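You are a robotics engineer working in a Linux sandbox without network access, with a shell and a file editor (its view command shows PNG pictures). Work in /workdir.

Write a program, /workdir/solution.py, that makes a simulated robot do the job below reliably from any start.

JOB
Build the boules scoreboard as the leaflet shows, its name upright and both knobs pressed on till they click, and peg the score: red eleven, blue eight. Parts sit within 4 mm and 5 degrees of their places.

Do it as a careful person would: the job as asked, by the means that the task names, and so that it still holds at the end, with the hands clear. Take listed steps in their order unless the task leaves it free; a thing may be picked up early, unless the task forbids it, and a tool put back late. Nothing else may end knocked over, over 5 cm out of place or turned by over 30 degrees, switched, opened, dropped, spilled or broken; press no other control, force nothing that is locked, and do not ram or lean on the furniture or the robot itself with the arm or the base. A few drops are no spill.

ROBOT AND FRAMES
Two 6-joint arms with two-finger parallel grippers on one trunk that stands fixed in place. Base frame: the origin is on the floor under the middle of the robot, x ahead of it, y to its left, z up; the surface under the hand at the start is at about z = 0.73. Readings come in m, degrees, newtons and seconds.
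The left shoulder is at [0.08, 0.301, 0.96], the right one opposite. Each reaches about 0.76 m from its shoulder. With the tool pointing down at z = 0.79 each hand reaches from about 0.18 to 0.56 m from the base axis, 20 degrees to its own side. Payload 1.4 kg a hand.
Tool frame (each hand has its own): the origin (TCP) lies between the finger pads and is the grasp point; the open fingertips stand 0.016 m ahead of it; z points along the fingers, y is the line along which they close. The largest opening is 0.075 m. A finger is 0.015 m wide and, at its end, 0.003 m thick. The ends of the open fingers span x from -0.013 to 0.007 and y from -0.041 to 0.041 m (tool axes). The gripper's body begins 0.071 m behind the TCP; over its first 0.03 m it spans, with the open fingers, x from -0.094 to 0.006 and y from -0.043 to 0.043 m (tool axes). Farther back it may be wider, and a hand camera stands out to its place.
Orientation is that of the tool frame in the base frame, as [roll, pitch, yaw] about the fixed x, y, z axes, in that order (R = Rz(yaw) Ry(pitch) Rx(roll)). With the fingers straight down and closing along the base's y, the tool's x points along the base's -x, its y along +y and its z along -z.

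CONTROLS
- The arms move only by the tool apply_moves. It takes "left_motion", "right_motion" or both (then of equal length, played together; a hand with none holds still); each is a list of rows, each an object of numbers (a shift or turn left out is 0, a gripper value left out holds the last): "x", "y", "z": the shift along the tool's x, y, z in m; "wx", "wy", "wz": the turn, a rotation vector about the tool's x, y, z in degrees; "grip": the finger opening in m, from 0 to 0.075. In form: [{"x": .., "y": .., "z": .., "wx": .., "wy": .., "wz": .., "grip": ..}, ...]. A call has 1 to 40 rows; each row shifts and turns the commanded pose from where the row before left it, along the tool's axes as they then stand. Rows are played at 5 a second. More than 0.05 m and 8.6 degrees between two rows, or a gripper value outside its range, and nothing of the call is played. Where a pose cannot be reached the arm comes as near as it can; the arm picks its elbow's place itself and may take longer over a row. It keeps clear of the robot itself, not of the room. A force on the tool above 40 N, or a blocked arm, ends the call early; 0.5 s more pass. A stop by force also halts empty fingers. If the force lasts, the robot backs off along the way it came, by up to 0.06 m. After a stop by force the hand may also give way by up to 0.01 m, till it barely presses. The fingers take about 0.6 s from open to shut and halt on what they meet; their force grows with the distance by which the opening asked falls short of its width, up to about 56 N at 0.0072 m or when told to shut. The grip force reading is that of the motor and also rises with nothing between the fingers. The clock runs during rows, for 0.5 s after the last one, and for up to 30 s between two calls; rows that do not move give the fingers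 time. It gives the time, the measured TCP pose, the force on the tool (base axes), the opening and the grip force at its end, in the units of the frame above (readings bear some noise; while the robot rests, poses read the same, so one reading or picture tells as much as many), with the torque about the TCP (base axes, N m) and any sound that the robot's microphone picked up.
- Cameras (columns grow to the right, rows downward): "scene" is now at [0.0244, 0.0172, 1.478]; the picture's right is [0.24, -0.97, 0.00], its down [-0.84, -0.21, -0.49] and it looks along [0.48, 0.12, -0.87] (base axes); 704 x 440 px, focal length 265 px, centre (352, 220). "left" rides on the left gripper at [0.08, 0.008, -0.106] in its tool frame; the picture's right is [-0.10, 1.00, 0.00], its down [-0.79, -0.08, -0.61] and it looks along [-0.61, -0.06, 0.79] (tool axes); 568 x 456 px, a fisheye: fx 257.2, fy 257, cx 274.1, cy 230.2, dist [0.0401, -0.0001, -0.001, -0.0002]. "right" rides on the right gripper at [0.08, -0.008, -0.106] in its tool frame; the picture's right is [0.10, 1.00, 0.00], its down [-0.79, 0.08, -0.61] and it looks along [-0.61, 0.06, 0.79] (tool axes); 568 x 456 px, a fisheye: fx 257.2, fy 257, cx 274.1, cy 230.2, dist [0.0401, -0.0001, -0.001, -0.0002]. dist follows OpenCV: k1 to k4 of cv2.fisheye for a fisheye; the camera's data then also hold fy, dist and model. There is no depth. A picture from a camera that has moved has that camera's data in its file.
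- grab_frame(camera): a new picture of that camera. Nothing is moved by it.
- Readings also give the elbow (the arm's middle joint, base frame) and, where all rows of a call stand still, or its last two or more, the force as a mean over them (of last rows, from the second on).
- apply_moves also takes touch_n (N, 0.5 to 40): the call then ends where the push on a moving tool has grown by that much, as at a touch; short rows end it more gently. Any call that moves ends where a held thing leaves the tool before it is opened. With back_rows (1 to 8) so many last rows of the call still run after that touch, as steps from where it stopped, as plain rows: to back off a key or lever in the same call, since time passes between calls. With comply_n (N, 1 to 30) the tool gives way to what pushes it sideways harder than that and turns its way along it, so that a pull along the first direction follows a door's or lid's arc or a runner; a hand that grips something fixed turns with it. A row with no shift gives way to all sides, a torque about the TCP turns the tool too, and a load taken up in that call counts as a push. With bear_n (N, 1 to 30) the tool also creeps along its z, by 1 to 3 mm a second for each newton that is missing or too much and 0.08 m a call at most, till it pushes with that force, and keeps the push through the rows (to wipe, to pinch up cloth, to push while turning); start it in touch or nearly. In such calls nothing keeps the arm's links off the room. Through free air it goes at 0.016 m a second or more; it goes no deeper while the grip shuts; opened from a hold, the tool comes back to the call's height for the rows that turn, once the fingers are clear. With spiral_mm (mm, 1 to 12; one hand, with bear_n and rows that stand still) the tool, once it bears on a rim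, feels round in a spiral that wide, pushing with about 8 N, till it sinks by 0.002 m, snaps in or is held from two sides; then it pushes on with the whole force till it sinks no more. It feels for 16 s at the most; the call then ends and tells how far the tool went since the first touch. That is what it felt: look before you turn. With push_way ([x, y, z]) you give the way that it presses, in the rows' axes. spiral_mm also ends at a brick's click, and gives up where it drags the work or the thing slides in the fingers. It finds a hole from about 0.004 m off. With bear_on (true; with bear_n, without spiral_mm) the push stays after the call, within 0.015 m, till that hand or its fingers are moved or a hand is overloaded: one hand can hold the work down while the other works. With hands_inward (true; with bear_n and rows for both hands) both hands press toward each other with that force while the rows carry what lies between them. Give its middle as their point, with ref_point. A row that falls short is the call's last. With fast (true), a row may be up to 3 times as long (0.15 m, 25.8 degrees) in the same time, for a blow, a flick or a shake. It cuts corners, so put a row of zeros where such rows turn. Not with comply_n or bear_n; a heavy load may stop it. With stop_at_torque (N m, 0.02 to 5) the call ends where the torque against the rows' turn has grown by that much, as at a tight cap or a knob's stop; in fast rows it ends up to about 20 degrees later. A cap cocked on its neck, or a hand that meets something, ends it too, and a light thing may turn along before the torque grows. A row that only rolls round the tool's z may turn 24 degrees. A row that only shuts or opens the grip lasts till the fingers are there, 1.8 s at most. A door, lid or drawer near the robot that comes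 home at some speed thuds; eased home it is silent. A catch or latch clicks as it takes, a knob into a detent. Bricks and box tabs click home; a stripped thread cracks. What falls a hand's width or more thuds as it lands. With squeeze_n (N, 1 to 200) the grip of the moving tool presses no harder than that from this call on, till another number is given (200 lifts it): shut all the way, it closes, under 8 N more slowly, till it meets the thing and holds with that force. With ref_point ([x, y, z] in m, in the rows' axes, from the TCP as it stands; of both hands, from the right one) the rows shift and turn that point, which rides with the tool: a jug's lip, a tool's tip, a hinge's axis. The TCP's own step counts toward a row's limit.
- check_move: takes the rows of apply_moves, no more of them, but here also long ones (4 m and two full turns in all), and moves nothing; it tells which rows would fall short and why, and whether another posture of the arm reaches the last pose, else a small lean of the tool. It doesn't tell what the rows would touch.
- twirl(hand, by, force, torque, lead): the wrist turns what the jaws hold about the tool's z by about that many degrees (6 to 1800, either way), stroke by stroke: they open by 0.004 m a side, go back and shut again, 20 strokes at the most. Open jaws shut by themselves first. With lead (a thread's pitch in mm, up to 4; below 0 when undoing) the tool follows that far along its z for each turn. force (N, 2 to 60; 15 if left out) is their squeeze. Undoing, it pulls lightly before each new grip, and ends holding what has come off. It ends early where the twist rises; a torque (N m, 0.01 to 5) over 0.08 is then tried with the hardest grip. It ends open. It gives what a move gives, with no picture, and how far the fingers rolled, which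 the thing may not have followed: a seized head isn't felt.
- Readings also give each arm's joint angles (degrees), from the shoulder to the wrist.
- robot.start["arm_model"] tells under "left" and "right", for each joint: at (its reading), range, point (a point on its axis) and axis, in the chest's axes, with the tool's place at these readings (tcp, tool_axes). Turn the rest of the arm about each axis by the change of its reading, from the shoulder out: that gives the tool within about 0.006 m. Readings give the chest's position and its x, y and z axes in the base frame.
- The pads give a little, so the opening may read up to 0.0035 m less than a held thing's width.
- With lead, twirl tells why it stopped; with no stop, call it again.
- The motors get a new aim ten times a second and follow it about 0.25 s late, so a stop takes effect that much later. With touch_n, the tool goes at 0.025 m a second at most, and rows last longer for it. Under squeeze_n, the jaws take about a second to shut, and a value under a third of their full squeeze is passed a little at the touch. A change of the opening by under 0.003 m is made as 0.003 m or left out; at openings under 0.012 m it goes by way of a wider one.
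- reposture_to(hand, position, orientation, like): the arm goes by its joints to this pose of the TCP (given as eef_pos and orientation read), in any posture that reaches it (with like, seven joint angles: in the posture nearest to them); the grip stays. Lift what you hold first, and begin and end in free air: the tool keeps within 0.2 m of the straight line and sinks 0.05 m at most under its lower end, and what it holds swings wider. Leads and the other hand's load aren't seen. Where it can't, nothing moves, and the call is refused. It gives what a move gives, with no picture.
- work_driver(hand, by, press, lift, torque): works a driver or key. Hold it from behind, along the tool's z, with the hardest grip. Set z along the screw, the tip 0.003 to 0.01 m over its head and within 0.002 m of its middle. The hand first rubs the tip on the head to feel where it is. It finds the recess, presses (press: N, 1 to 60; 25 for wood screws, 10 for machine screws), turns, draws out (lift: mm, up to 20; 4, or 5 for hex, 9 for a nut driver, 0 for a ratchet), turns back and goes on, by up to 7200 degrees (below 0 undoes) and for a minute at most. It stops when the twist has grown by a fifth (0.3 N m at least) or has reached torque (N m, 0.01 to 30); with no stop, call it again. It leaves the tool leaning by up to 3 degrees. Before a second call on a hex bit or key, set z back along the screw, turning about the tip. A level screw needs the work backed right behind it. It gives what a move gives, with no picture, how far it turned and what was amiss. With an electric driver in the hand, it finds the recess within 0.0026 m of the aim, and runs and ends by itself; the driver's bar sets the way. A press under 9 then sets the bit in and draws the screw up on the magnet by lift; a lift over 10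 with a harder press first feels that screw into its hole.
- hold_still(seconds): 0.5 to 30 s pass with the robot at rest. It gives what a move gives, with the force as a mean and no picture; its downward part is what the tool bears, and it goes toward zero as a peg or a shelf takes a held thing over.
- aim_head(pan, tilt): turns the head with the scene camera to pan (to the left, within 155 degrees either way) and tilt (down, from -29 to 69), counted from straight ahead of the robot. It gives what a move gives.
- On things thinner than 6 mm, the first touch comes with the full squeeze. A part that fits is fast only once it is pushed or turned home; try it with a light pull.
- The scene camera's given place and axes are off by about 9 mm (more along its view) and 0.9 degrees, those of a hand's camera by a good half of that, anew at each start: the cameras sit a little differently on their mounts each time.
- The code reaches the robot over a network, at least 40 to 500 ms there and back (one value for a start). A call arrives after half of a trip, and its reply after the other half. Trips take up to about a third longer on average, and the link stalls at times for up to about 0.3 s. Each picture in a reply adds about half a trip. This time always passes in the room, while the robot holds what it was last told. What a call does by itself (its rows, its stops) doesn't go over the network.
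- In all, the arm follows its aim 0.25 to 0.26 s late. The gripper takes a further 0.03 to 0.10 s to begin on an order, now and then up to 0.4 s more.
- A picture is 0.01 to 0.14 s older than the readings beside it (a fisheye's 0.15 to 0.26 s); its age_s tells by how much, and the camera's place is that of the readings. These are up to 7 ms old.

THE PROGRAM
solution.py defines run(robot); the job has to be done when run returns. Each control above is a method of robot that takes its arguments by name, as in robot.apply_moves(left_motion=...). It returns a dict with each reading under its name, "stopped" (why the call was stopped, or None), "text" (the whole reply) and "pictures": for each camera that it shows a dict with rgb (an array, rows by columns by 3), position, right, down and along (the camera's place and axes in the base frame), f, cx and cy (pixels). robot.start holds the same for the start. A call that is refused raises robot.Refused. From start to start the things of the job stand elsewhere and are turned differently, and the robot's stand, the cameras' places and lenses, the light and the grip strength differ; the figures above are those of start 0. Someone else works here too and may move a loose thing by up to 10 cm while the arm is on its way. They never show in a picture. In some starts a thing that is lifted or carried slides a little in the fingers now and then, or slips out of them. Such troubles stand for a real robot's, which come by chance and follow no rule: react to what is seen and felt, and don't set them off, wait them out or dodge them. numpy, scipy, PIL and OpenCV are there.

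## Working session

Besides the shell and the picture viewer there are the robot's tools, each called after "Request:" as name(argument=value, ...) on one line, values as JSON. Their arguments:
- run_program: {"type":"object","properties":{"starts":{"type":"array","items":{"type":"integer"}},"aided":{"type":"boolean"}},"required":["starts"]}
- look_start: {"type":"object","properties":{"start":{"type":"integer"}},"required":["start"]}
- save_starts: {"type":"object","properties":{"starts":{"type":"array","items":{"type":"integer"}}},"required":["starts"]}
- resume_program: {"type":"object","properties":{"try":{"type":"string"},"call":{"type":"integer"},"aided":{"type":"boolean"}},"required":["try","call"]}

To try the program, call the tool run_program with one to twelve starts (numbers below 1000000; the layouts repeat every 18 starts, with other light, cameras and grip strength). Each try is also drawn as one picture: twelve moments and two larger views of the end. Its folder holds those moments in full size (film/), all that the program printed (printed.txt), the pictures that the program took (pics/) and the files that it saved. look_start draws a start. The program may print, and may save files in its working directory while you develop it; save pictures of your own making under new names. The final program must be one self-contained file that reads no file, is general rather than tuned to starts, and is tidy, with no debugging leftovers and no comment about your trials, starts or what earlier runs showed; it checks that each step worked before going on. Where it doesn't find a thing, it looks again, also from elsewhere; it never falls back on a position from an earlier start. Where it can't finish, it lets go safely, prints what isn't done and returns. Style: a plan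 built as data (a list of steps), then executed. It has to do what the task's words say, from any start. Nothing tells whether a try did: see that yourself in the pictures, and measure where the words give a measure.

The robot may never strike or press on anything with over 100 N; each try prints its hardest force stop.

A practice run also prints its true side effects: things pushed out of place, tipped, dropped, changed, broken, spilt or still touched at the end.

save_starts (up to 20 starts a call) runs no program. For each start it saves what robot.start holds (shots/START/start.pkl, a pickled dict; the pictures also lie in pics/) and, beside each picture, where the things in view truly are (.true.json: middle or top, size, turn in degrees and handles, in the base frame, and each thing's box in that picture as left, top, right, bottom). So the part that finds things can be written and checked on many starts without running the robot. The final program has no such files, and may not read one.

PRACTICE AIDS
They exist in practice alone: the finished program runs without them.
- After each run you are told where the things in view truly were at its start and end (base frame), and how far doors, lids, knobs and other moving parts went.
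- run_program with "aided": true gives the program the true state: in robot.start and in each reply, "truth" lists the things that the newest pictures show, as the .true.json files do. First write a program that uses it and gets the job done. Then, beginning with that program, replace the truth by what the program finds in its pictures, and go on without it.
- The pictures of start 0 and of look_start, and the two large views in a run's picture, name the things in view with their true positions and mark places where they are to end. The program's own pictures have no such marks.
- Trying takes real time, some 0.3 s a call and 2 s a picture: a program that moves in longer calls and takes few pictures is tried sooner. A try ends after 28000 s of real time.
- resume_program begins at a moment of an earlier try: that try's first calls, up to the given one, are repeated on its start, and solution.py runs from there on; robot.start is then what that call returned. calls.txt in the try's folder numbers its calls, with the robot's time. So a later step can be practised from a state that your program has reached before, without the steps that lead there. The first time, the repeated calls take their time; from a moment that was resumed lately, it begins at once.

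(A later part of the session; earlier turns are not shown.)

```bash
cd /workdir && cat src/f_paths.py src/i_plan.py
```

```text
# ---------------------------------------------------------------- paths and moves

STRIDE = np.array([7, 7, 6, 4, 3, 2]) * MM      # about how far a degree of each joint moves the hand
STANDOFF = 0.045                                # from where the fingers go straight to a thing


@dataclass(eq=False)
class Ghost:
    """A shape where a thing is going to be, or may still be."""
    shape: Shape
    pose: np.ndarray


def blocks_of(solids, grow=0.0):
    return [(T, low - grow, high + grow) for shape, T in solids for low, high in shape.blocks]


class Space:
    """What an arm has to keep clear of: the table, some things, the robot and perhaps the other arm."""
    BERTH = hand_berth()

    def __init__(self, arm, gaps, things, other=None, load=None):
        self.arm, self.spheres = arm, hand_spheres(*gaps)
        if load:
            spheres = load.shape.spheres()
            self.spheres = np.vstack([self.spheres, np.c_[apply(load.rel, spheres[:, :3]), 1.2 * spheres[:, 3]]])
        self.blocks = blocks_of([(thing.shape, thing.pose) for thing in things]) + blocks_of(other.solids() if other else [], 0.012)

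    def gaps(self, q, dip=-np.inf):
        """The least gaps to the things, the trunk and the table; the fingertips may reach so far under the table's top."""
        centres, radii = self.arm.spheres(q, self.spheres)
        heights = centres[..., 2] - radii - TABLE
        heights[(radii < 0.006) & (heights > -dip)] = 1.0
        radii = radii + 0.003 * (radii > 0.018)
        return np.min([heights.min(-1) - 0.003, distances(centres, radii, self.blocks), self.to_trunk(centres, radii)], 0)

    @staticmethod
    def to_trunk(centres, radii):
        return distances(centres[..., 8:, :], radii[8:], blocks_of([(TRUNK, np.eye(4))]))

    def freedom(self, q):
        """Above 0 where the robot, going by its readings, finds the arm off its joints' limits, the trunk and itself."""
        centres, radii = self.arm.spheres(q, self.BERTH, as_read=True)
        trunk = self.to_trunk(centres, radii)
        own = norm(centres[..., 11:, None, :] - centres[..., None, :5, :], axis=-1) - radii[11:, None] - radii[:5]
        limits = self.arm.chain.slack(q + self.arm.joints.q - self.arm.q)
        return np.minimum(np.minimum(trunk - 0.008, own.min((-1, -2)) - 0.004) - self.arm.wariness, (limits - 2) * 0.003)

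    def excess(self, q, margin):
        return np.minimum(self.gaps(q) - margin, self.freedom(q))

    def _waypoints(self, ends, count, random):
        """Joint angles near the ends and between them: some with the hand shifted, some with the arm drawn in."""
        q = ends[0] + np.clip(random.uniform(-0.4, 1.4, (count, 1)), 0, 1) * (ends[1] - ends[0])
        sizes, normal, uniform = random.uniform(0.05, 1, (count, 1)), random.normal, random.uniform
        steps = normal(size=(count, 3)) * 0.05 + uniform(0, 0.25, (count, 1)) * Z
        shifted = self.arm.angles(move(sizes * steps) @ self.arm.pose(q) @ move(-sizes * uniform(0, 0.15, (count, 1)) * Z))
        tucked = np.c_[q[:, 0], uniform(-30, 10, count), uniform(70, 120, count), uniform(20, 70, count), np.full(count, 90), q[:, 5]]
        return np.vstack([shifted, q + sizes * (tucked - q)]) + np.tile(sizes, (2, 1)) * normal(size=(2 * count, 6)) * (5, 3, 3, 8, 10, 12)

    def route(self, start, goal, random):
        """The corners of a clear way in joint angles, with the widest of some margins that there is a way for."""
        ends = np.array([start, goal])

        def length(*way):
            return norm(np.diff(way, axis=0) * STRIDE, axis=1).sum() + 0.05 * len(way)

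        def clear(a, b):
            q = np.linspace(a, b, int(norm((b - a) * STRIDE) / 0.008) + 2)
            # Where an end is tight, the way has to widen from there.
            needed = (tight + 0.15 * norm((q[:, None] - ends) * STRIDE, axis=-1)).min(1)
            return (self.excess(q, margin) > np.minimum(needed, 0)).all()

        def cut(way):
            far = next((k for k in range(len(way) - 1, 1, -1) if clear(way[0], way[k])), 1)
            return way if len(way) < 3 else way[:1] + cut(way[far:])

        for margin, count in ((0.025, 50), (0.015, 80), (0.008, 250), (0.002, 400)):
            tight = self.excess(ends, margin) - 0.002
            if clear(start, goal):
                return ends
            nodes, trees, found = self._waypoints(ends, count, random), ([[start]], [[goal]]), []
            for node in random.permutation(nodes[self.excess(nodes, margin) > 0]):
                ways = [next((way + [node] for way in sorted(tree, key=lambda way: length(way[-1], node))[:2] if clear(way[-1], node)), None)
                        for tree in trees]
                if all(ways):
                    found.append(cut(ways[0] + ways[1][-2::-1]))
                    if len(found) == 5:
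                        break
                else:
                    for tree, way in zip(trees, ways):
                        tree += [way] if way else []
            if found:
                return min(found, key=lambda way: length(*way))
        raise NoWay("no clear way")


def eased(distance, degrees, pace):
    """The shares of a way that start and end gently; pace 1 is the fastest."""
    count = math.ceil(max(distance / 0.036, degrees / 6.2, 1e-6) / pace * math.pi / 2 + 0.5)
    return (1 - np.cos(np.linspace(0, math.pi, count + 1)[1:])) / 2


class Mover:
    """Moves the arms through the world."""

    def __init__(self, world):
        self.world, self.random = world, np.random.default_rng(1)
        self.ghosts = []         # of lost things

    def other(self, arm):
        return self.world.arms[arm is self.world.arms[0]]

    def space(self, arm):
        things = [thing for thing in self.world.known() if thing is not arm.load]
        return Space(arm, [arm.gap], things + self.ghosts, self.other(arm), arm.load)

    def play(self, arm, orders):
        """Sends commands to an arm; the last reply. Where the robot would be in its own way, the arm keeps farther off from then on."""
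        steps = arm.rows(orders)
        for k in range(0, len(steps), 40):
            rows, orders = zip(*steps[k:k + 40])
            motion = {arm.hand + "_motion": list(rows)}
            if "fall short" in self.world.robot.check_move(**motion)["text"]:
                arm.wariness += 0.005
                raise NoWay("the robot is in its own way")
            reply = self.world.call("apply_moves", **motion)
            arm.order = arm.joints.q if reply["stopped"] else orders[-1]
            if reply["stopped"]:
                raise Trouble(reply["stopped"])
        return reply

    def fingers(self, arm, gap, **options):
        reply = self.world.call("apply_moves", **{arm.hand + "_motion": [{"grip": float(min(gap, OPEN))}]}, **options)
        if reply["stopped"]:
            arm.order = arm.joints.q
        return reply

    def travel(self, arm, goal):
        """Goes to joint angles round all that is in the way."""
        if norm((goal - arm.q) * STRIDE) < 0.012:
            return
        pace = 1.0 if not arm.load else 0.4 if arm.load.kind is KINDS["foot"] else 0.65
        ends, path = self.space(arm).route(arm.q, goal, self.random), []
        for a, b in zip(ends, ends[1:]):
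            poses = arm.pose(np.linspace(a, b, 11))
            path += [a + (b - a) * share for share in eased(*10 * np.max(apart(poses[1:], poses[:-1]), 1), pace)]
        arm.trim = np.zeros(6)
        self.play(arm, arm.orders(path))

    def straight(self, arm, pose, pace):
        path = arm.angles(between(arm.tool.pose, pose, eased(*apart(arm.tool.pose, pose), pace)))
        if not arm.chain.can_follow(np.vstack([arm.q, path]) + arm.joints.q - arm.q):
            raise NoWay("out of reach")
        return path

    def glide(self, arm, pose, pace=0.25):
        """Goes straight to a pose of the tool; the last reply."""
        return self.play(arm, arm.orders(self.straight(arm, pose, pace)))

    def approach(self, arm, pose, tolerance):
        """Glides to a pose, and drives on those joints that friction has left short, unless the table is met."""
        ways = np.sign(arm.angles(pose) - arm.q)
        for _ in range(4):
            if self.glide(arm, pose)[arm.hand + "_force"][2] > 6:
                return self.relax(arm)
            if apart(pose, arm.tool.pose)[0] < tolerance:
                return
            errors = np.clip(arm.angles(pose) - arm.q, -1, 1)
            arm.trim, ways = arm.trim + 0.6 * errors * (np.sign(errors) == ways), np.sign(errors)

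    def back_off(self, arm):
        """Draws open fingers back from a thing, or slides them off it aslant where there is no room for that."""
        space, turns = self.space(arm), turn(Y, [0, 25, -25, 50, -50, 75, -75])
        poses = arm.tool.pose @ turns @ shift(z=-STANDOFF) @ inv(turns)
        for k in np.argsort(space.excess(arm.angles(poses), -0.003) < 0, kind="stable"):
            try:
                return self.glide(arm, poses[k])
            except NoWay:
                continue

    def settle(self, arm, pose, tolerance, way, point=(0, 0, 0)):
        """Lines a point of the tool up with a pose along a way, in free air; a dying tremble frees the joints of their friction."""
        tremble = np.linspace(3, 0, 12)[:, None] * (-1) ** np.arange(12)[:, None] * arm.friction(arm.q)
        for gain in (0.7, 0.5, 0.3):
            miss = apply(pose, point) - apply(arm.tool.pose, point)
            if norm(miss - 0.6 * (miss @ way) * way) < tolerance and apart(pose, arm.tool.pose)[1] < 0.3 + 0.3 * tolerance / MM:
                break
            orders = arm.orders(self.straight(arm, pose, 0.25), rubs=False)
            self.play(arm, np.vstack([orders, orders[-1] + tremble]))
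            arm.trim = arm.trim + gain * np.clip(arm.angles(pose) - arm.q, -2, 2)

    def stir(self, arm, pose, point, way, force, radius, sway):
        """Bears on a point of the tool along a way, while it circles round its place and the tool sways about it (degrees: tilt, spin)."""
        time = np.arange(24) + self.random.uniform(0, 100)
        swell = np.interp(np.arange(24), [0, 14, 20, 23], [0.4, 1, 1, 0.2])
        centre, sideways = apply(pose, point), circle(way, 1)[0]
        offsets, tilts = (turn(way, time * rate)[:, :3, :3] @ sideways * swell[:, None] for rate in (45, -33))
        spins = swell * np.sin(time * 1.25)
        sways = np.array([twist(np.r_[0, 0, 0, np.radians(sway[0] * tilt + sway[1] * spin * way)]) for tilt, spin in zip(tilts, spins)])
        path = arm.angles(move(centre + radius * offsets) @ sways @ move(-centre) @ pose)
        self.play(arm, arm.orders(path) + ramp(np.arange(1, 25), 0, 4)[:, None] * arm.strain(path[0], force * way, point))

    def relax(self, arm, force=0 * Z):
        """Lets whatever the hand touches take its load, and presses on it with no more than a force."""
        arm.burden = 0.0
        order = arm.joints.q + arm.trim + arm.strain(arm.q, force, np.zeros(3))
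        self.play(arm, np.linspace(arm.order, order, 3 + int(np.abs(arm.order - order).max() / 3))[1:])

    def park(self, arm):
        self.travel(arm, arm.polar(80, 0.2, 0.99, 10))

    def viewpoints(self, arm, point, distance, space):
        """Joint angles at which an arm's camera has a point in clear view past its fingers, and the camera's poses."""
        count, uniform = 2500, self.random.uniform
        axes = hand_axes(heading(point - arm.chain.base) + uniform(-60, 60, count), uniform(-25, 85, count), uniform(-70, 70, count))
        sight = unit(np.c_[uniform(-0.4, 0.4, count), uniform(-0.65, -0.1, count), np.ones(count)]) * distance * uniform(0.8, 1.6, (count, 1))
        q = arm.angles(move(point) @ axes @ move(-apply(arm.camera.rel, sight)))
        q = q[arm.chain.slack(q) > 6]
        q = q[space.excess(q, 0.03) > 0]
        return q, arm.pose(q) @ arm.camera.rel

    def observe(self, arm, points, across, avoid=(), thing=None):
        """Brings an arm's camera to see some points, looking across the line of sight from another place; whether it could."""
        space, centre = self.space(arm), np.mean(points, 0)
        space.blocks += blocks_of(avoid, 0.005)
        q, cameras = self.viewpoints(arm, centre, 0.17 + 0.4 * norm(points[-1] - points[0]), space)
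        seen, eyes = apply(inv(cameras), points), cameras[:, :3, 3]
        sights = unit(centre - eyes)
        scores = ramp(angle(seen, Z), 46, 36).min(1) * ramp(seen[..., 1] / seen[..., 2], 0.3, 0).min(1) / norm(seen, axis=-1).max(1)
        scores *= (norm(np.cross(sights, unit(centre - across)), axis=1) + 0.4) * ramp(-sights[:, 2], -0.3, 0.35) * ramp(-sights[:, 2], 1.4, 0.7)
        probes = np.vstack([point + 0.008 * circle(Z, 6) + 0.004 * Z for point in points])
        best = np.argsort(-scores)[:60]
        scores = [scores[k] * (0.1 + np.mean(~self.world.hides(eyes[k], probes, [self.other(arm).load, thing]))) for k in best]
        for k in best[np.argsort(scores)[::-1][:3]]:
            try:
                self.travel(arm, q[k])
                return True
            except NoWay:
                continue
        return False


# ---------------------------------------------------------------- the plan

@dataclass(eq=False)
class Step:
    words: str
    action: object           # what the job does,
    check: object            # and how it tells that this is done
    arguments: tuple = ()


def placing(words, name):
    return Step(words, Job.place, Job.is_placed, (name,))


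PLAN = [
    Step("look over the table", Job.survey, Job.is_surveyed),
    Step("know where all parts are", Job.find, Job.knows_all),
    Step("choose the board's site", Job.choose_site, Job.has_site),
    Step("make room for the board", Job.clear_site, Job.has_room),
    placing("lay the foot ready", "foot"),
    placing("stand the red post on the left", "red post"),
    placing("stand the blue post on the right", "blue post"),
    placing("slide the slate between the posts", "slate"),
    placing("put the name bar on, upright", "name bar"),
    placing("press the left knob on till it clicks", "first knob"),
    placing("press the right knob on till it clicks", "second knob"),
    placing("stand the chalk in its hole", "chalk"),
    placing("lay the jack on its ring", "jack"),
    placing(f"peg red {SCORE['red']}", "first peg"),
    placing(f"peg blue {SCORE['blue']}", "second peg"),
    Step("look the board over", Job.inspect, Job.is_inspected),
]
TRIES = 8


def execute(job, plan):
    """Does the first step that isn't done, again and again; the steps that are left when one has had all its tries."""
    tries, farthest = Counter(), 0
    while True:
        left = list(itertools.dropwhile(lambda step: step.check(job, *step.arguments), plan))
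        if len(plan) - len(left) > farthest:
            tries, farthest = Counter(), len(plan) - len(left)
        if not left or tries[left[0]] == TRIES:
            return left
        step = left[0]
        tries[step] += 1
        try:
            for arm in job.world.arms:
                if arm.load:
                    job.look_at_load(arm, arm.hand)
            step.action(job, *step.arguments)
        except Trouble as trouble:
            print(f"{step.words}: {trouble}")


def run(robot):
    job = Job(World(robot))
    try:
        left = execute(job, PLAN)
    finally:
        job.stand_down()
    left = [step.words for step in left if not step.check(job, *step.arguments)]
    print("Not done: " + "; ".join(left) if left else "The board is built and the score is pegged.")
```

```bash
cd /workdir/dev && cat tt.py; python tt.py 163 790 860 foot "red post" "blue post" peg 2>&1 | tail -40; sed -n 560,680p ../runs/028_start163/trace.txt | cut -c1-220
```

```text
"""tt.py run from to name... : truth of things in the foot's frame at each picture (only when changed)"""
from w import *
run=sys.argv[1]; run=run if '_' in run else os.path.basename(sorted(glob.glob('/workdir/runs/*_start%s'%run))[-1])
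st,C,N=calls(run); last={}; F=None
for k in range(1,min(int(sys.argv[3])+1,len(C))):
    if C[k][0]!='grab_frame': continue
    th=C[k][2].get('truth') or []; th=th['things'] if isinstance(th,dict) else th
    for t in th:
        if t['name']=='scoreboard foot': F=shift(*t['centre'][:2],.73)@turn(Z,t['yaw']); fy=t['yaw']
    if k<int(sys.argv[2]): continue
    out=[]
    for t in th:
        if any(n in t['name'] for n in sys.argv[4:]):
            s=(tuple(t['centre']),t['yaw'])
            if s not in last.setdefault(t['name'],[])[-(2 if t['name'] in('ball knob','score peg') else 1):]:
                last[t['name']].append(s); p=np.array(t['centre']) if t['name']=='scoreboard foot' else apply(inv(F),t['centre'])
                out.append('%s %s y%.0f'%(t['name'].replace('score ',''),' '.join('%.0f'%v for v in p*1e3),t['yaw'] if t['name']=='scoreboard foot' else wrap(t['yaw']-fy)))
    if out: print(k,' | '.join(out))
790 scoreboard foot 499 277 745 y-130 | peg 393 109 7 y75 | peg 297 124 7 y27
809 peg 297 122 31 y27
819 peg 393 109 7 y75 | peg -54 -27 150 y-1
824 peg -58 -26 149 y-2
825 peg 393 109 7 y75
848 peg -86 -33 33 y-56
1052 2003 3239   observe left  
1054 2010 3243   observe right  
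1060 2014 3250   look left,right,scene foot 63/78/75 rpos 76/38/41 bpos 66/50 hold 76 nbar 83/47/87 leaf 86/74 jack 85/65 chal 85 fkno 84/75 skno 67
1060 2014 3256   search first peg True [535.21 355.88]
1060 2014 3256  place first peg
1060 2014 3256   bring first peg False
1060 2014 3258    ! bring NoGrip('no grip takes the first peg to its place')
1060 2014 3258   lose first peg tumbled=False
1060 2014 3258   ! place NoGrip('no grip takes the first peg to its place')
1060 2014 3258  find
1060 2014 3258   observe left  
1062 2028 3266   observe right  
1068 2032 3271   look left,right,scene foot 69/82 rpos 68/88/44 bpos 94 hold 71 nbar 76/55/86 leaf 73 jack 86/57 chal 74/81 fkno 80 skno 64
1068 2032 3275   search first peg True [535.05 356.2 ]
1068 2032 3275  place first peg
1068 2032 3275   bring first peg False
1068 2032 3277    ! bring NoGrip('no grip takes the first peg to its place')
1068 2032 3277   lose first peg tumbled=False
1068 2032 3277   ! place NoGrip('no grip takes the first peg to its place')
1068 2032 3277  find
1068 2032 3277   observe left  
1070 2042 3284   observe right  
1076 2046 3290   look left,right,scene foot 46/85 rpos 75/92/41 bpos 84/25 hold 78 nbar 81/57/85 slat 31/35 leaf 76/74 jack 73/71 chal 75/88 fkno 86/66/54 skno 44
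1076 2046 3295   search first peg True [534.07 357.48]
1076 2046 3295  place first peg
1076 2046 3295   bring first peg False
1076 2046 3297    ! bring NoGrip('no grip takes the first peg to its place')
1076 2046 3297   lose first peg tumbled=False
1076 2046 3297   ! place NoGrip('no grip takes the first peg to its place')
1076 2046 3297  find
1076 2046 3297   observe left  
1078 2058 3304   observe right  
1084 2062 3311   look left,right,scene foot 52/80 rpos 55/46/41 bpos 89/91/37 hold 82/70 nbar 89/77/84 slat 93/30! leaf 80/90/73 jack 86/55 chal 85/84 fkno 87/56 skno 90/85/70
1084 2062 3313   search first peg True [535.09 356.15]
1084 2062 3313  place first peg
1084 2062 3313   bring first peg False
1084 2062 3315    ! bring NoGrip('no grip takes the first peg to its place')
1084 2062 3315   lose first peg tumbled=False
1084 2062 3315   ! place NoGrip('no grip takes the first peg to its place')
1084 2062 3315  find
1084 2062 3315   observe left  
1086 2074 3322   observe right  
1092 2079 3329   look left,right,scene foot 44/62 rpos 87/85/38 bpos 74/78 hold 83 nbar 84 leaf 82/74 jack 68/73 chal 73/91 fkno 62 skno 69 speg 59
1092 2079 3333   search first peg True [535.25 356.47]
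1092 2079 3333  stand_down
1096 2096 3344    REPLY None ['right hand out of reach, approached as far as the arm can: row 1 (row 1: the arm is stretched; short by 0.01 m and 0.0 degrees)']
1098 2105 3357    REPLY stopped in row 39 (right hand): the arm was blocked (hand on something outside); the commanded pose is now the measured one ['stopped in row 39 (right hand): the arm was blocked (hand on something
1098 2105 3357    ! play Trouble('stopped in row 39 (right hand): the arm was blocked (hand on something outside); the commanded pose is now the measured one')
```

```bash
cd /workdir && cat src/g_grips.py
```

```text
# ---------------------------------------------------------------- the board, and grips that lead there

@dataclass
class Seat:
    """A part's place on the board."""
    pose: np.ndarray         # in the foot's frame
    bases: tuple = ()        # the parts that it goes into
    depth: float = 0.0       # how far it goes in
    tips: tuple = ((0, 0, 0),)       # the part's points that go in first
    sway: tuple = (0.8, 0.0)         # degrees of tilt and spin that help it in
    touch: float = 1.5       # newtons with which it feels for the hole
    way: tuple = (0, 0, -1)  # in the part's frame
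    slides: tuple = (0.0,)   # how far short of its place it may be let go
    clicks: bool = False
    swing: float = 0.02      # how far its tip may swing aside when it slips in
    stride: float = 0.02     # how far it is pushed at a time


def make_seats():
    """In the leaflet's order."""
    posts = {colour + " post": move(mortise(colour) * MM) for colour in SIDE}
    centre = sum(posts.values()) / 2
    seats = {"foot": Seat(np.eye(4), depth=0.02)}
    for name, pose in posts.items():
        seats[name] = Seat(pose, ("foot",), TENON * MM, [-TENON * MM * Z], (0.8, 1.5), stride=0.006)
    seats["slate"] = Seat(centre, tuple(posts), POST_HEIGHT * MM, [-0.041 * X, 0.041 * X], (0.3, 1.2), 1.0,
                          slides=(0, 0.01, 0.02, 0.03, 0.045), swing=0.0015)
    seats["name bar"] = Seat(centre @ shift(z=POST_HEIGHT * MM), tuple(posts), 0.034, [-0.065 * X, 0.065 * X], (0.5, 0.8))
    for number, (name, pose) in zip(("first", "second"), posts.items()):
        seats[number + " knob"] = Seat(pose @ shift(z=(POST_HEIGHT + BAR_HEIGHT) * MM), (name,), 0.010, clicks=True)
    seats["chalk"] = Seat(move(np.r_[CHALK_HOLE, FOOT_TOP - 18] * MM), ("foot",), 0.018, touch=1.0)
    seats["jack"] = Seat(move(np.r_[RING, 41.5] * MM), ("foot",), 0.004, [-0.0145 * Z], touch=0.8)
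    for number, colour, (name, pose) in zip(("first", "second"), SIDE, posts.items()):
        seats[number + " peg"] = Seat(pose @ move(score_hole(SCORE[colour]) * MM) @ LYING, (name,), 0.016, [0.016 * Z],
                                      touch=0.7, way=Z)
    return seats


SEATS = make_seats()
LIFT, REGRASP = 0.03, 5.0


class Stop:
    """Where a part is taken or left: its equally good poses, their ways out, and whether it is pressed there."""

    def __init__(self, kind, pose, out=LIFT * Z, slides=(0.0,), pressed=False):
        slides = np.repeat(slides, len(kind.twins))
        self.twins = np.resize(kind.twins, (len(slides), 4, 4))
        self.poses = move(slides[:, None] * unit(out)) @ pose @ self.twins
        self.outs, self.slides, self.pressed = out - slides[:, None] * unit(out), slides, pressed
        self.things = None       # what stands round it, where that isn't what stands there now


def seat_stop(name, pose, slides=None):
    seat = SEATS[name]
    return Stop(KINDS[PARTS[name]], pose, -pose[:3, :3] @ seat.way * (seat.depth + 0.02), slides or seat.slides, seat.clicks)


@dataclass
class Leg:
    """One carry of a part: the grip is on the part turned by twin; it ends in one of a stop's poses."""
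    arm: Arm
    grip: Grip
    twin: np.ndarray
    stop: Stop
    choice: int


class Transfer:
    """Finds the arm and grip that take a part to its goal, by way of free spots on the table where need be.

    Costs are kept in rows with a column for each arm and grip. Reserve keeps the joints so many more degrees off their limits.
    """

    def __init__(self, arms, body, things, reserve=0.0):
        self.arms, self.body, self.things = arms, body, [thing for thing in things if thing is not body]
        self.holder = next((arm for arm in arms if arm.load is body), None)
        grips = list(body.kind.grips) + ([Grip(self.holder.hold, self.holder.gap, 0.0)] if self.holder else [])
        self.columns, self.grips = list(itertools.product(arms, grips)), np.array([grip.pose for grip in grips])
        # Limits are eased for the grip in which a part is held, which is never quite the one that was planned.
        self.sorts, self.reserve = np.array([(grip.width, k == len(body.kind.grips)) for k, grip in enumerate(grips)]), reserve
        bulky = hand_spheres()
        fits = distances(apply(self.grips, bulky[:, :3]), bulky[:, 3], blocks_of([(body.shape, np.eye(4))])) > 0.003
        self.fixed = np.tile([grip.cost if fit else np.inf for grip, fit in zip(grips, fits)], 2)
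        for failed, pose in body.failures:
            self.fixed += np.concatenate([3 * (arm is failed) * ramp(apart(pose, self.grips)[1], 45, 0) for arm in arms])
        if self.holder:
            self.fixed[[len(grips) - 1, -1]] = np.inf

    def costs(self, stop, exact=True, wanted=None):
        """The cost of each column at a stop, and its best pose; only exact ones heed what is in the way."""
        tools = stop.poses[:, None] @ self.grips
        wanted = np.ones(len(self.columns), bool) if wanted is None else wanted
        table = np.full((len(tools), 2, len(self.grips)), np.inf)
        for (k, some), sort in itertools.product(enumerate(wanted.reshape(2, -1)), np.unique(self.sorts, axis=0)):
            rows, columns = np.nonzero((tools[..., 2, 2] < (-0.8 if stop.pressed else 0.35)) & some & (self.sorts == sort).all(1))
            if len(rows):
                table[rows, k, columns] = self._costs(self.arms[k], *sort, tools[rows, columns], stop.outs[rows], stop, exact)
        table = table.reshape(len(tools), -1) + stop.slides[:, None] / 0.012
        return table.min(0), table.argmin(0)

    def _costs(self, arm, width, eased, tools, outs, stop, exact):
        """The cost of tool poses at a stop: of the worst place on the part's way out and on the open fingers' way back."""
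        opening, things = min(width + 2 * self.body.kind.spare, OPEN), stop.things or self.things
        reserve, ease = (-2.0, 0.002) if eased else (self.reserve, 0.0)
        spaces, dip = (Space(arm, [width, opening], things), Space(arm, [opening], things)), 0.0005 + ease
        lowest = (tools[:, 2, :3] @ spaces[1].spheres[:, :3].T - spaces[1].spheres[:, 3]).min(-1) + tools[:, 2, 3]
        cost = np.where(lowest > TABLE - dip, 0.0, np.inf)
        for back, out in [(0, 0), (0, 1), (1, 0), (0, 0.2), (0.4, 0), (0, 0.5)][:6 if exact else 2]:
            live, space = np.isfinite(cost), spaces[back > 0]
            q = arm.angles(move(out * outs[live]) @ tools[live] @ shift(z=-back * STANDOFF))
            slack = arm.chain.slack(q) - reserve
            here = np.where(slack > 4, 2 * ramp(slack, 22, 4) + np.abs(q[:, 4] - 90) / 60 + np.abs(q[:, 5]) / 200, np.inf)
            k = np.isfinite(here)
            if stop.pressed and not back + out:
                here[k] += 12 * ramp(arm.strength(q[k]), 28, 12)
            if exact and k.any():
                gaps, freedom = space.gaps(q[k], dip), space.freedom(q[k]) - 0.001 * reserve
                clear = (gaps > 0.001 - ease) & (freedom > 0)
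                here[k] += np.where(clear, 2 * ramp(gaps, 0.012, 0) + 3 * ramp(freedom, 0.015, 0), np.inf)
            cost[live] = np.maximum(cost[live], here)
        return cost

    def source(self):
        """The cost of having the part in each column's grip, and the twin to take."""
        body = self.body
        if self.holder:
            held = [arm is self.holder and grip is self.columns[-1][1] for arm, grip in self.columns]
            return np.where(held, 0, np.inf), np.zeros(len(held), int)
        costs, twins = self.costs(seat_stop(body.name, body.pose, [0.0]) if body.seated else Stop(body.kind, body.pose))
        return costs + self.fixed, twins

    def outlook(self, rough):
        """About the cost of having the part in each column's grip, after regrasps at spots with these rough costs."""
        held = self.source()[0]
        for _ in range(2 if len(rough) else 0):
            held = np.minimum(held, (rough + (rough + held).min(1, keepdims=True)).min(0) + self.fixed + REGRASP)
        return held

    def plan(self, goal, spots, direct=True):
        """The next leg of the way; spots gives the free spots when they are needed."""
        (start, twins), stops, tables = self.source(), [goal], [self.costs(goal)]
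        column, best = int(np.argmin(start + tables[0][0])), 0
        if not direct or (start + tables[0][0])[column] > REGRASP + 4:
            stops += spots()
            tables += [self.costs(stop, exact=False) for stop in stops[1:]]
            column, best = self._detour(start, stops, tables, direct)
        return Leg(*self.columns[column], self.body.kind.twins[twins[column]], stops[best], tables[best][1][column])

    def anywhere(self, spots):
        """The easiest leg to one of some spots."""
        start, twins = self.source()
        rough = [(start + self.costs(stop, False, np.isfinite(start))[0]).min() for stop in spots]
        for k in np.argsort(rough)[:60]:
            end, choices = self.costs(spots[k], True, np.isfinite(start))
            column = int(np.argmin(start + end))
            if np.isfinite((start + end)[column]):
                return Leg(*self.columns[column], self.body.kind.twins[twins[column]], spots[k], choices[column])
        raise NoGrip("no grip moves the " + self.body.name)

    def _detour(self, start, stops, tables, direct):
        """The first column and stop of the cheapest way with up to three regrasps; stops get exact when they are chosen."""
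        exact = {0}
        while True:
            C = np.array([table[0] for table in tables])
            levels = [np.r_[0, np.full(len(C) - 1, np.inf)]]
            for _ in range(3):
                onward = (C + levels[-1][:, None]).min(0)
                levels.append(np.r_[0, (C[1:] + onward + self.fixed).min(1) + REGRASP])
            entry, chain = start, []
            for level in levels[::-1]:
                totals = C + level[:, None] + entry
                totals[0] += 0 if direct or chain else np.inf
                stop, column = np.unravel_index(np.argmin(totals), totals.shape)
                if np.isinf(totals[stop, column]):
                    raise NoGrip("no grip takes the " + self.body.name + " to its place")
                chain.append((int(column), int(stop)))
                entry = C[stop] + self.fixed
                if stop == 0:
                    break
            rough = {stop for _, stop in chain} - exact
            if not rough:
                return chain[0]
            for stop in rough:
                tables[stop] = self.costs(stops[stop])
            exact |= rough


WORK_ROOM = Shape().box((-150, -95, 0), (150, 110, 220))
BOARD_ROOM = Shape().box((-125, -67, 0), (125, 67, 75)).box((-110, -5, 0), (110, 50, 260))


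class Table:
    """The stretch of table that the things stand on, with a hand's width more at its ends, and the board's site on it."""

    def __init__(self, world):
        self.world, self.site, self.shut_in = world, None, set()
        self.seed = 0            # of the free spots, which stay the same while a part is on its way
        points = np.vstack([apply(thing.pose, corners(*block))[:, :2] for thing in world.known() for block in thing.shape.blocks])
        inner, along = 0.8 * points + 0.1 * (points.min(0) + points.max(0)), 0.16 * world.things["leaflet"].pose[:2, 0]
        self.bounds = ConvexHull(np.vstack([points, inner + along, inner - along])).equations

    def carries(self, body, poses):
        points = apply(poses, corners(*body.shape.blocks[0]))[..., :2]
        return (points @ self.bounds[:, :2].T + self.bounds[:, 2]).max((-1, -2)) < 0.02

    def fixtures(self):
        return [thing for thing in self.world.known() if not thing.kind.grips or thing.parent is self.world.things["holder"]]

    def loose(self):
        """The parts that lie on the table, but for the foot."""
        return [body for body in self.world.known() if body.kind.grips and body.parent is None and body.name != "foot"]

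    def standing(self, name, site):
        """What will stand round a part when its turn has come."""
        before = list(SEATS)[:list(SEATS).index(name)]
        return ([thing for thing in self.fixtures() if thing.name not in before + [name]]
                + [Ghost(KINDS[PARTS[other]].shape, site @ SEATS[other].pose) for other in before])

    def in_the_way(self, body, sites):
        """Whether a loose thing lies where the board is to be built; those that go in first may lie closer."""
        spheres = body.shape.spheres()
        centres = apply(inv(sites) @ body.pose, spheres[:, :3])
        shape, margin = (KINDS["foot"].shape, 0.025) if "post" in body.name else (WORK_ROOM, 0.0)
        return distances(centres, spheres[:, 3], blocks_of([(shape, np.eye(4))])) < margin

    def board(self, body):
        """The room that the board may take up by the time of a part's turn."""
        return [] if body.name == "foot" else [Ghost(KINDS["foot"].shape if "post" in body.name else BOARD_ROOM, self.site)]

    def can_take(self, body, things, reserve=0.0):
        return np.isfinite(Transfer(self.world.arms, body, things, reserve).source()[0]).any()

    def spots(self, body, rests=None):
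        """Other free places to lay a part down in; the slate can't be taken up from the table, and a fallen knob may stay on its side."""
        if body.name == "slate" and rests is None:
            return []
        rests = body.kind.rests[:1 + (body.tumbled and body.kind is KINDS["knob"])] if rests is None else rests
        x, y, yaw = np.random.default_rng(self.seed).uniform((0.1, -0.5, 0), (0.65, 0.7, 360), (30000, 3)).T
        poses = shift(x, y, TABLE) @ turn(Z, yaw) @ np.resize(rests, (len(x), 4, 4))
        distance, degrees = apart(poses, body.pose)
        poses = poses[self.carries(body, poses) & ((distance > 0.045) | (degrees > 12))]
        others = [thing for thing in self.world.known() if thing is not body]
        if self.site is not None and body.name != "foot":
            others = others + [Ghost(KINDS["foot"].shape if "post" in body.name else WORK_ROOM, self.site)]
        return [Stop(body.kind, pose) for pose in poses[~self.world.crowded(body, poses, 0.03, others)][:300]]

    def tipping_spots(self, transfer):
        """Where the bar, let go on an edge, tips onto the next face toward standing upright, and is easily taken again."""
        bar = transfer.body
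        spots = self.spots(bar, [bar.kind.rests[int(bar.pose[2, 2] < -0.7)]])
        tilt = move(bar.shape.middle) @ turn(X, 33) @ move(-bar.shape.middle)
        handy = [spot for spot in spots if (transfer.costs(spot, False)[0] + transfer.fixed).min() < 2]
        return [Stop(bar.kind, shift(z=0.0085) @ spot.poses[0] @ tilt) for spot in handy]

    def choose_site(self):
        """Where all parts go in most easily, and the fewest have to be moved; the foot's own place is the first site."""
        things, fixtures = self.world.things, self.fixtures()
        x, y, yaw = grid(np.arange(0.34, 0.54, 0.02), np.arange(-0.2, 0.55, 0.025), np.arange(-150, 10, 10))
        sites = shift(x, y, TABLE) @ turn(Z, yaw)
        sites = sites[self.carries(things["foot"], sites) & ~self.world.crowded(things["foot"], sites, 0.04, fixtures)]
        sites = np.concatenate([[self.world.at_rest(things["foot"])], sites])
        moving = REGRASP * (sum(self.in_the_way(body, sites) for body in self.loose()) + (np.arange(len(sites)) > 0))
        transfers = {name: Transfer(self.world.arms, things[name], fixtures, 3.0) for name in SEATS}
        rough = {name: np.array([transfers[name].costs(stop, False)[0] for stop in self.spots(things[name])]) for name in SEATS}
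        outlooks = {name: transfers[name].outlook(rough[name]) for name in SEATS}

        def cost(name, site, exact):
            transfer, outlook = transfers[name], outlooks[name]
            transfer.things = self.standing(name, site)
            if exact and not (things[name] in self.loose() and self.in_the_way(things[name], site)):
                outlook = transfer.outlook(rough[name])
            goal = seat_stop(name, site @ SEATS[name].pose)
            return min((transfer.costs(goal, exact, np.isfinite(outlook))[0] + outlook).min() * (1 + (name == "slate")), 60)

        totals, order = moving, ["slate", "red post", "blue post", "foot"]
        for names, keep in ((order[:1], 500), (order[1:], 200), ([name for name in SEATS if name not in order], 200)):
            totals = totals + [sum(cost(name, site, False) for name in names) for site in sites]
            best = np.argsort(totals)[:keep]
            sites, totals, moving = sites[best], totals[best], moving[best]
        # What a site turns out to cost more than was thought, its neighbours will too.
        exact, least = np.zeros(len(sites), bool), totals[0]
        while not exact[np.argmin(totals)] and (exact.sum() < 12 or totals[exact].min() > least + 45) and exact.sum() < 40:
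            k = np.argmin(totals)
            distance, degrees = apart(sites, sites[k])
            more = moving[k] + sum(cost(name, sites[k], True) for name in SEATS) - totals[k]
            totals = totals + min(more, 25) * np.exp(-(distance / 0.04) ** 2 - (degrees / 20) ** 2) * ~exact
            totals[k] += max(more - 25, 0)
            exact[k] = True
        self.site = sites[np.argmin(np.where(exact, totals, np.inf))]
        self.shut_in = {body for body in self.loose() if not self.can_take(body, fixtures + self.board(body), 5.0)}
```

```bash
cd /workdir/dev && python tt.py 163 780 1100 foot post peg 2>&1 | tail -40; cat c.py; cat v.py; tail -12 ../runs/028_start163/trace.txt | cut -c1-300; ls ../runs/028_start163
```

```text
790 scoreboard foot 499 277 745 y-130 | red post -63 22 116 y0 | peg 393 109 7 y75 | blue post 62 21 116 y0 | peg 297 124 7 y27
809 peg 297 122 31 y27
819 peg 393 109 7 y75 | peg -54 -27 150 y-1
824 peg -58 -26 149 y-2
825 peg 393 109 7 y75
848 red post -62 22 116 y0 | blue post 62 22 116 y0 | peg -86 -33 33 y-56
907 peg -87 -35 61 y-56
911 peg 122 -168 36 y-48
926 peg 120 -166 7 y-47
982 peg 119 -170 34 y-48
996 peg -50 -24 150 y178
1001 peg -50 -13 147 y177
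1029 peg -92 -21 33 y113
1082 peg 393 109 7 y75
"""c.py half run:k:name ... tiles of plain/overlay crops (run = start number in the newest batch unless NNN_K)"""
from w import *
half=int(sys.argv[1]); T=[]; S=int(os.environ.get('S',240))
def runname(r):
    if '_' in r: a,b=r.split('_'); return '%03d_start%s'%(int(a),b)
    return os.path.basename(sorted(glob.glob('/workdir/runs/*_start%s'%r))[-1])
for a in sys.argv[2:]:
    r,ks,name=a.split(':'); run=runname(r)
    name=[n for n in PARTS if (n[0]+n.split()[-1][:3] if ' ' in n else n[:4])==name or n==name][0]
    for k in ks.split(','):
        w,V=restore(run,int(k)); b=w.things[name]
        for v in V:
            if v.picture.bend is None and not os.environ.get('SCENE'): continue
            if not v.picture.shows(v.pixels(np.array([b.centre])))[0]: continue
            ims=[cv2.resize(zoom(v,b.centre,half,S/2/half,l),(S,S)) for l in (False,True)]
            cv2.putText(ims[0],r+':'+k,(3,14),0,0.5,(255,0,255),1); T.append(np.hstack(ims))
n=int(os.environ.get('N',4))
while len(T)%n and len(T)>n: T.append(T[0]*0)
Image.fromarray(np.vstack([np.hstack(T[i:i+n]) for i in range(0,len(T),n)])).save('/workdir/pics/a.png')
from w import *
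run=sys.argv[1]; T=[]
for k in sys.argv[2].split(','):
    w,V=restore(run,int(k))
    T+=[cv2.resize(overlay(v,sc=1),(568,456)) for v in V if v.picture.bend is not None]
while len(T)%3: T.append(T[0]*0)
Image.fromarray(np.vstack([np.hstack(T[i:i+3]) for i in range(0,len(T),3)])).save('/workdir/pics/a.png')
1084 2062 3315    ! bring NoGrip('no grip takes the first peg to its place')
1084 2062 3315   lose first peg tumbled=False
1084 2062 3315   ! place NoGrip('no grip takes the first peg to its place')
1084 2062 3315  find
1084 2062 3315   observe left  
1086 2074 3322   observe right  
1092 2079 3329   look left,right,scene foot 44/62 rpos 87/85/38 bpos 74/78 hold 83 nbar 84 leaf 82/74 jack 68/73 chal 73/91 fkno 62 skno 69 speg 59
1092 2079 3333   search first peg True [535.25 356.47]
1092 2079 3333  stand_down
1096 2096 3344    REPLY None ['right hand out of reach, approached as far as the arm can: row 1 (row 1: the arm is stretched; short by 0.01 m and 0.0 degrees)']
1098 2105 3357    REPLY stopped in row 39 (right hand): the arm was blocked (hand on something outside); the commanded pose is now the measured one ['stopped in row 39 (right hand): the arm was blocked (hand on something outside); the commanded pose is now the measured one']
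1098 2105 3357    ! play Trouble('stopped in row 39 (right hand): the arm was blocked (hand on something outside); the commanded pose is now the measured one')
calls.txt
film
film.png
log.pkl
pics
printed.txt
solution.py
trace.txt
```

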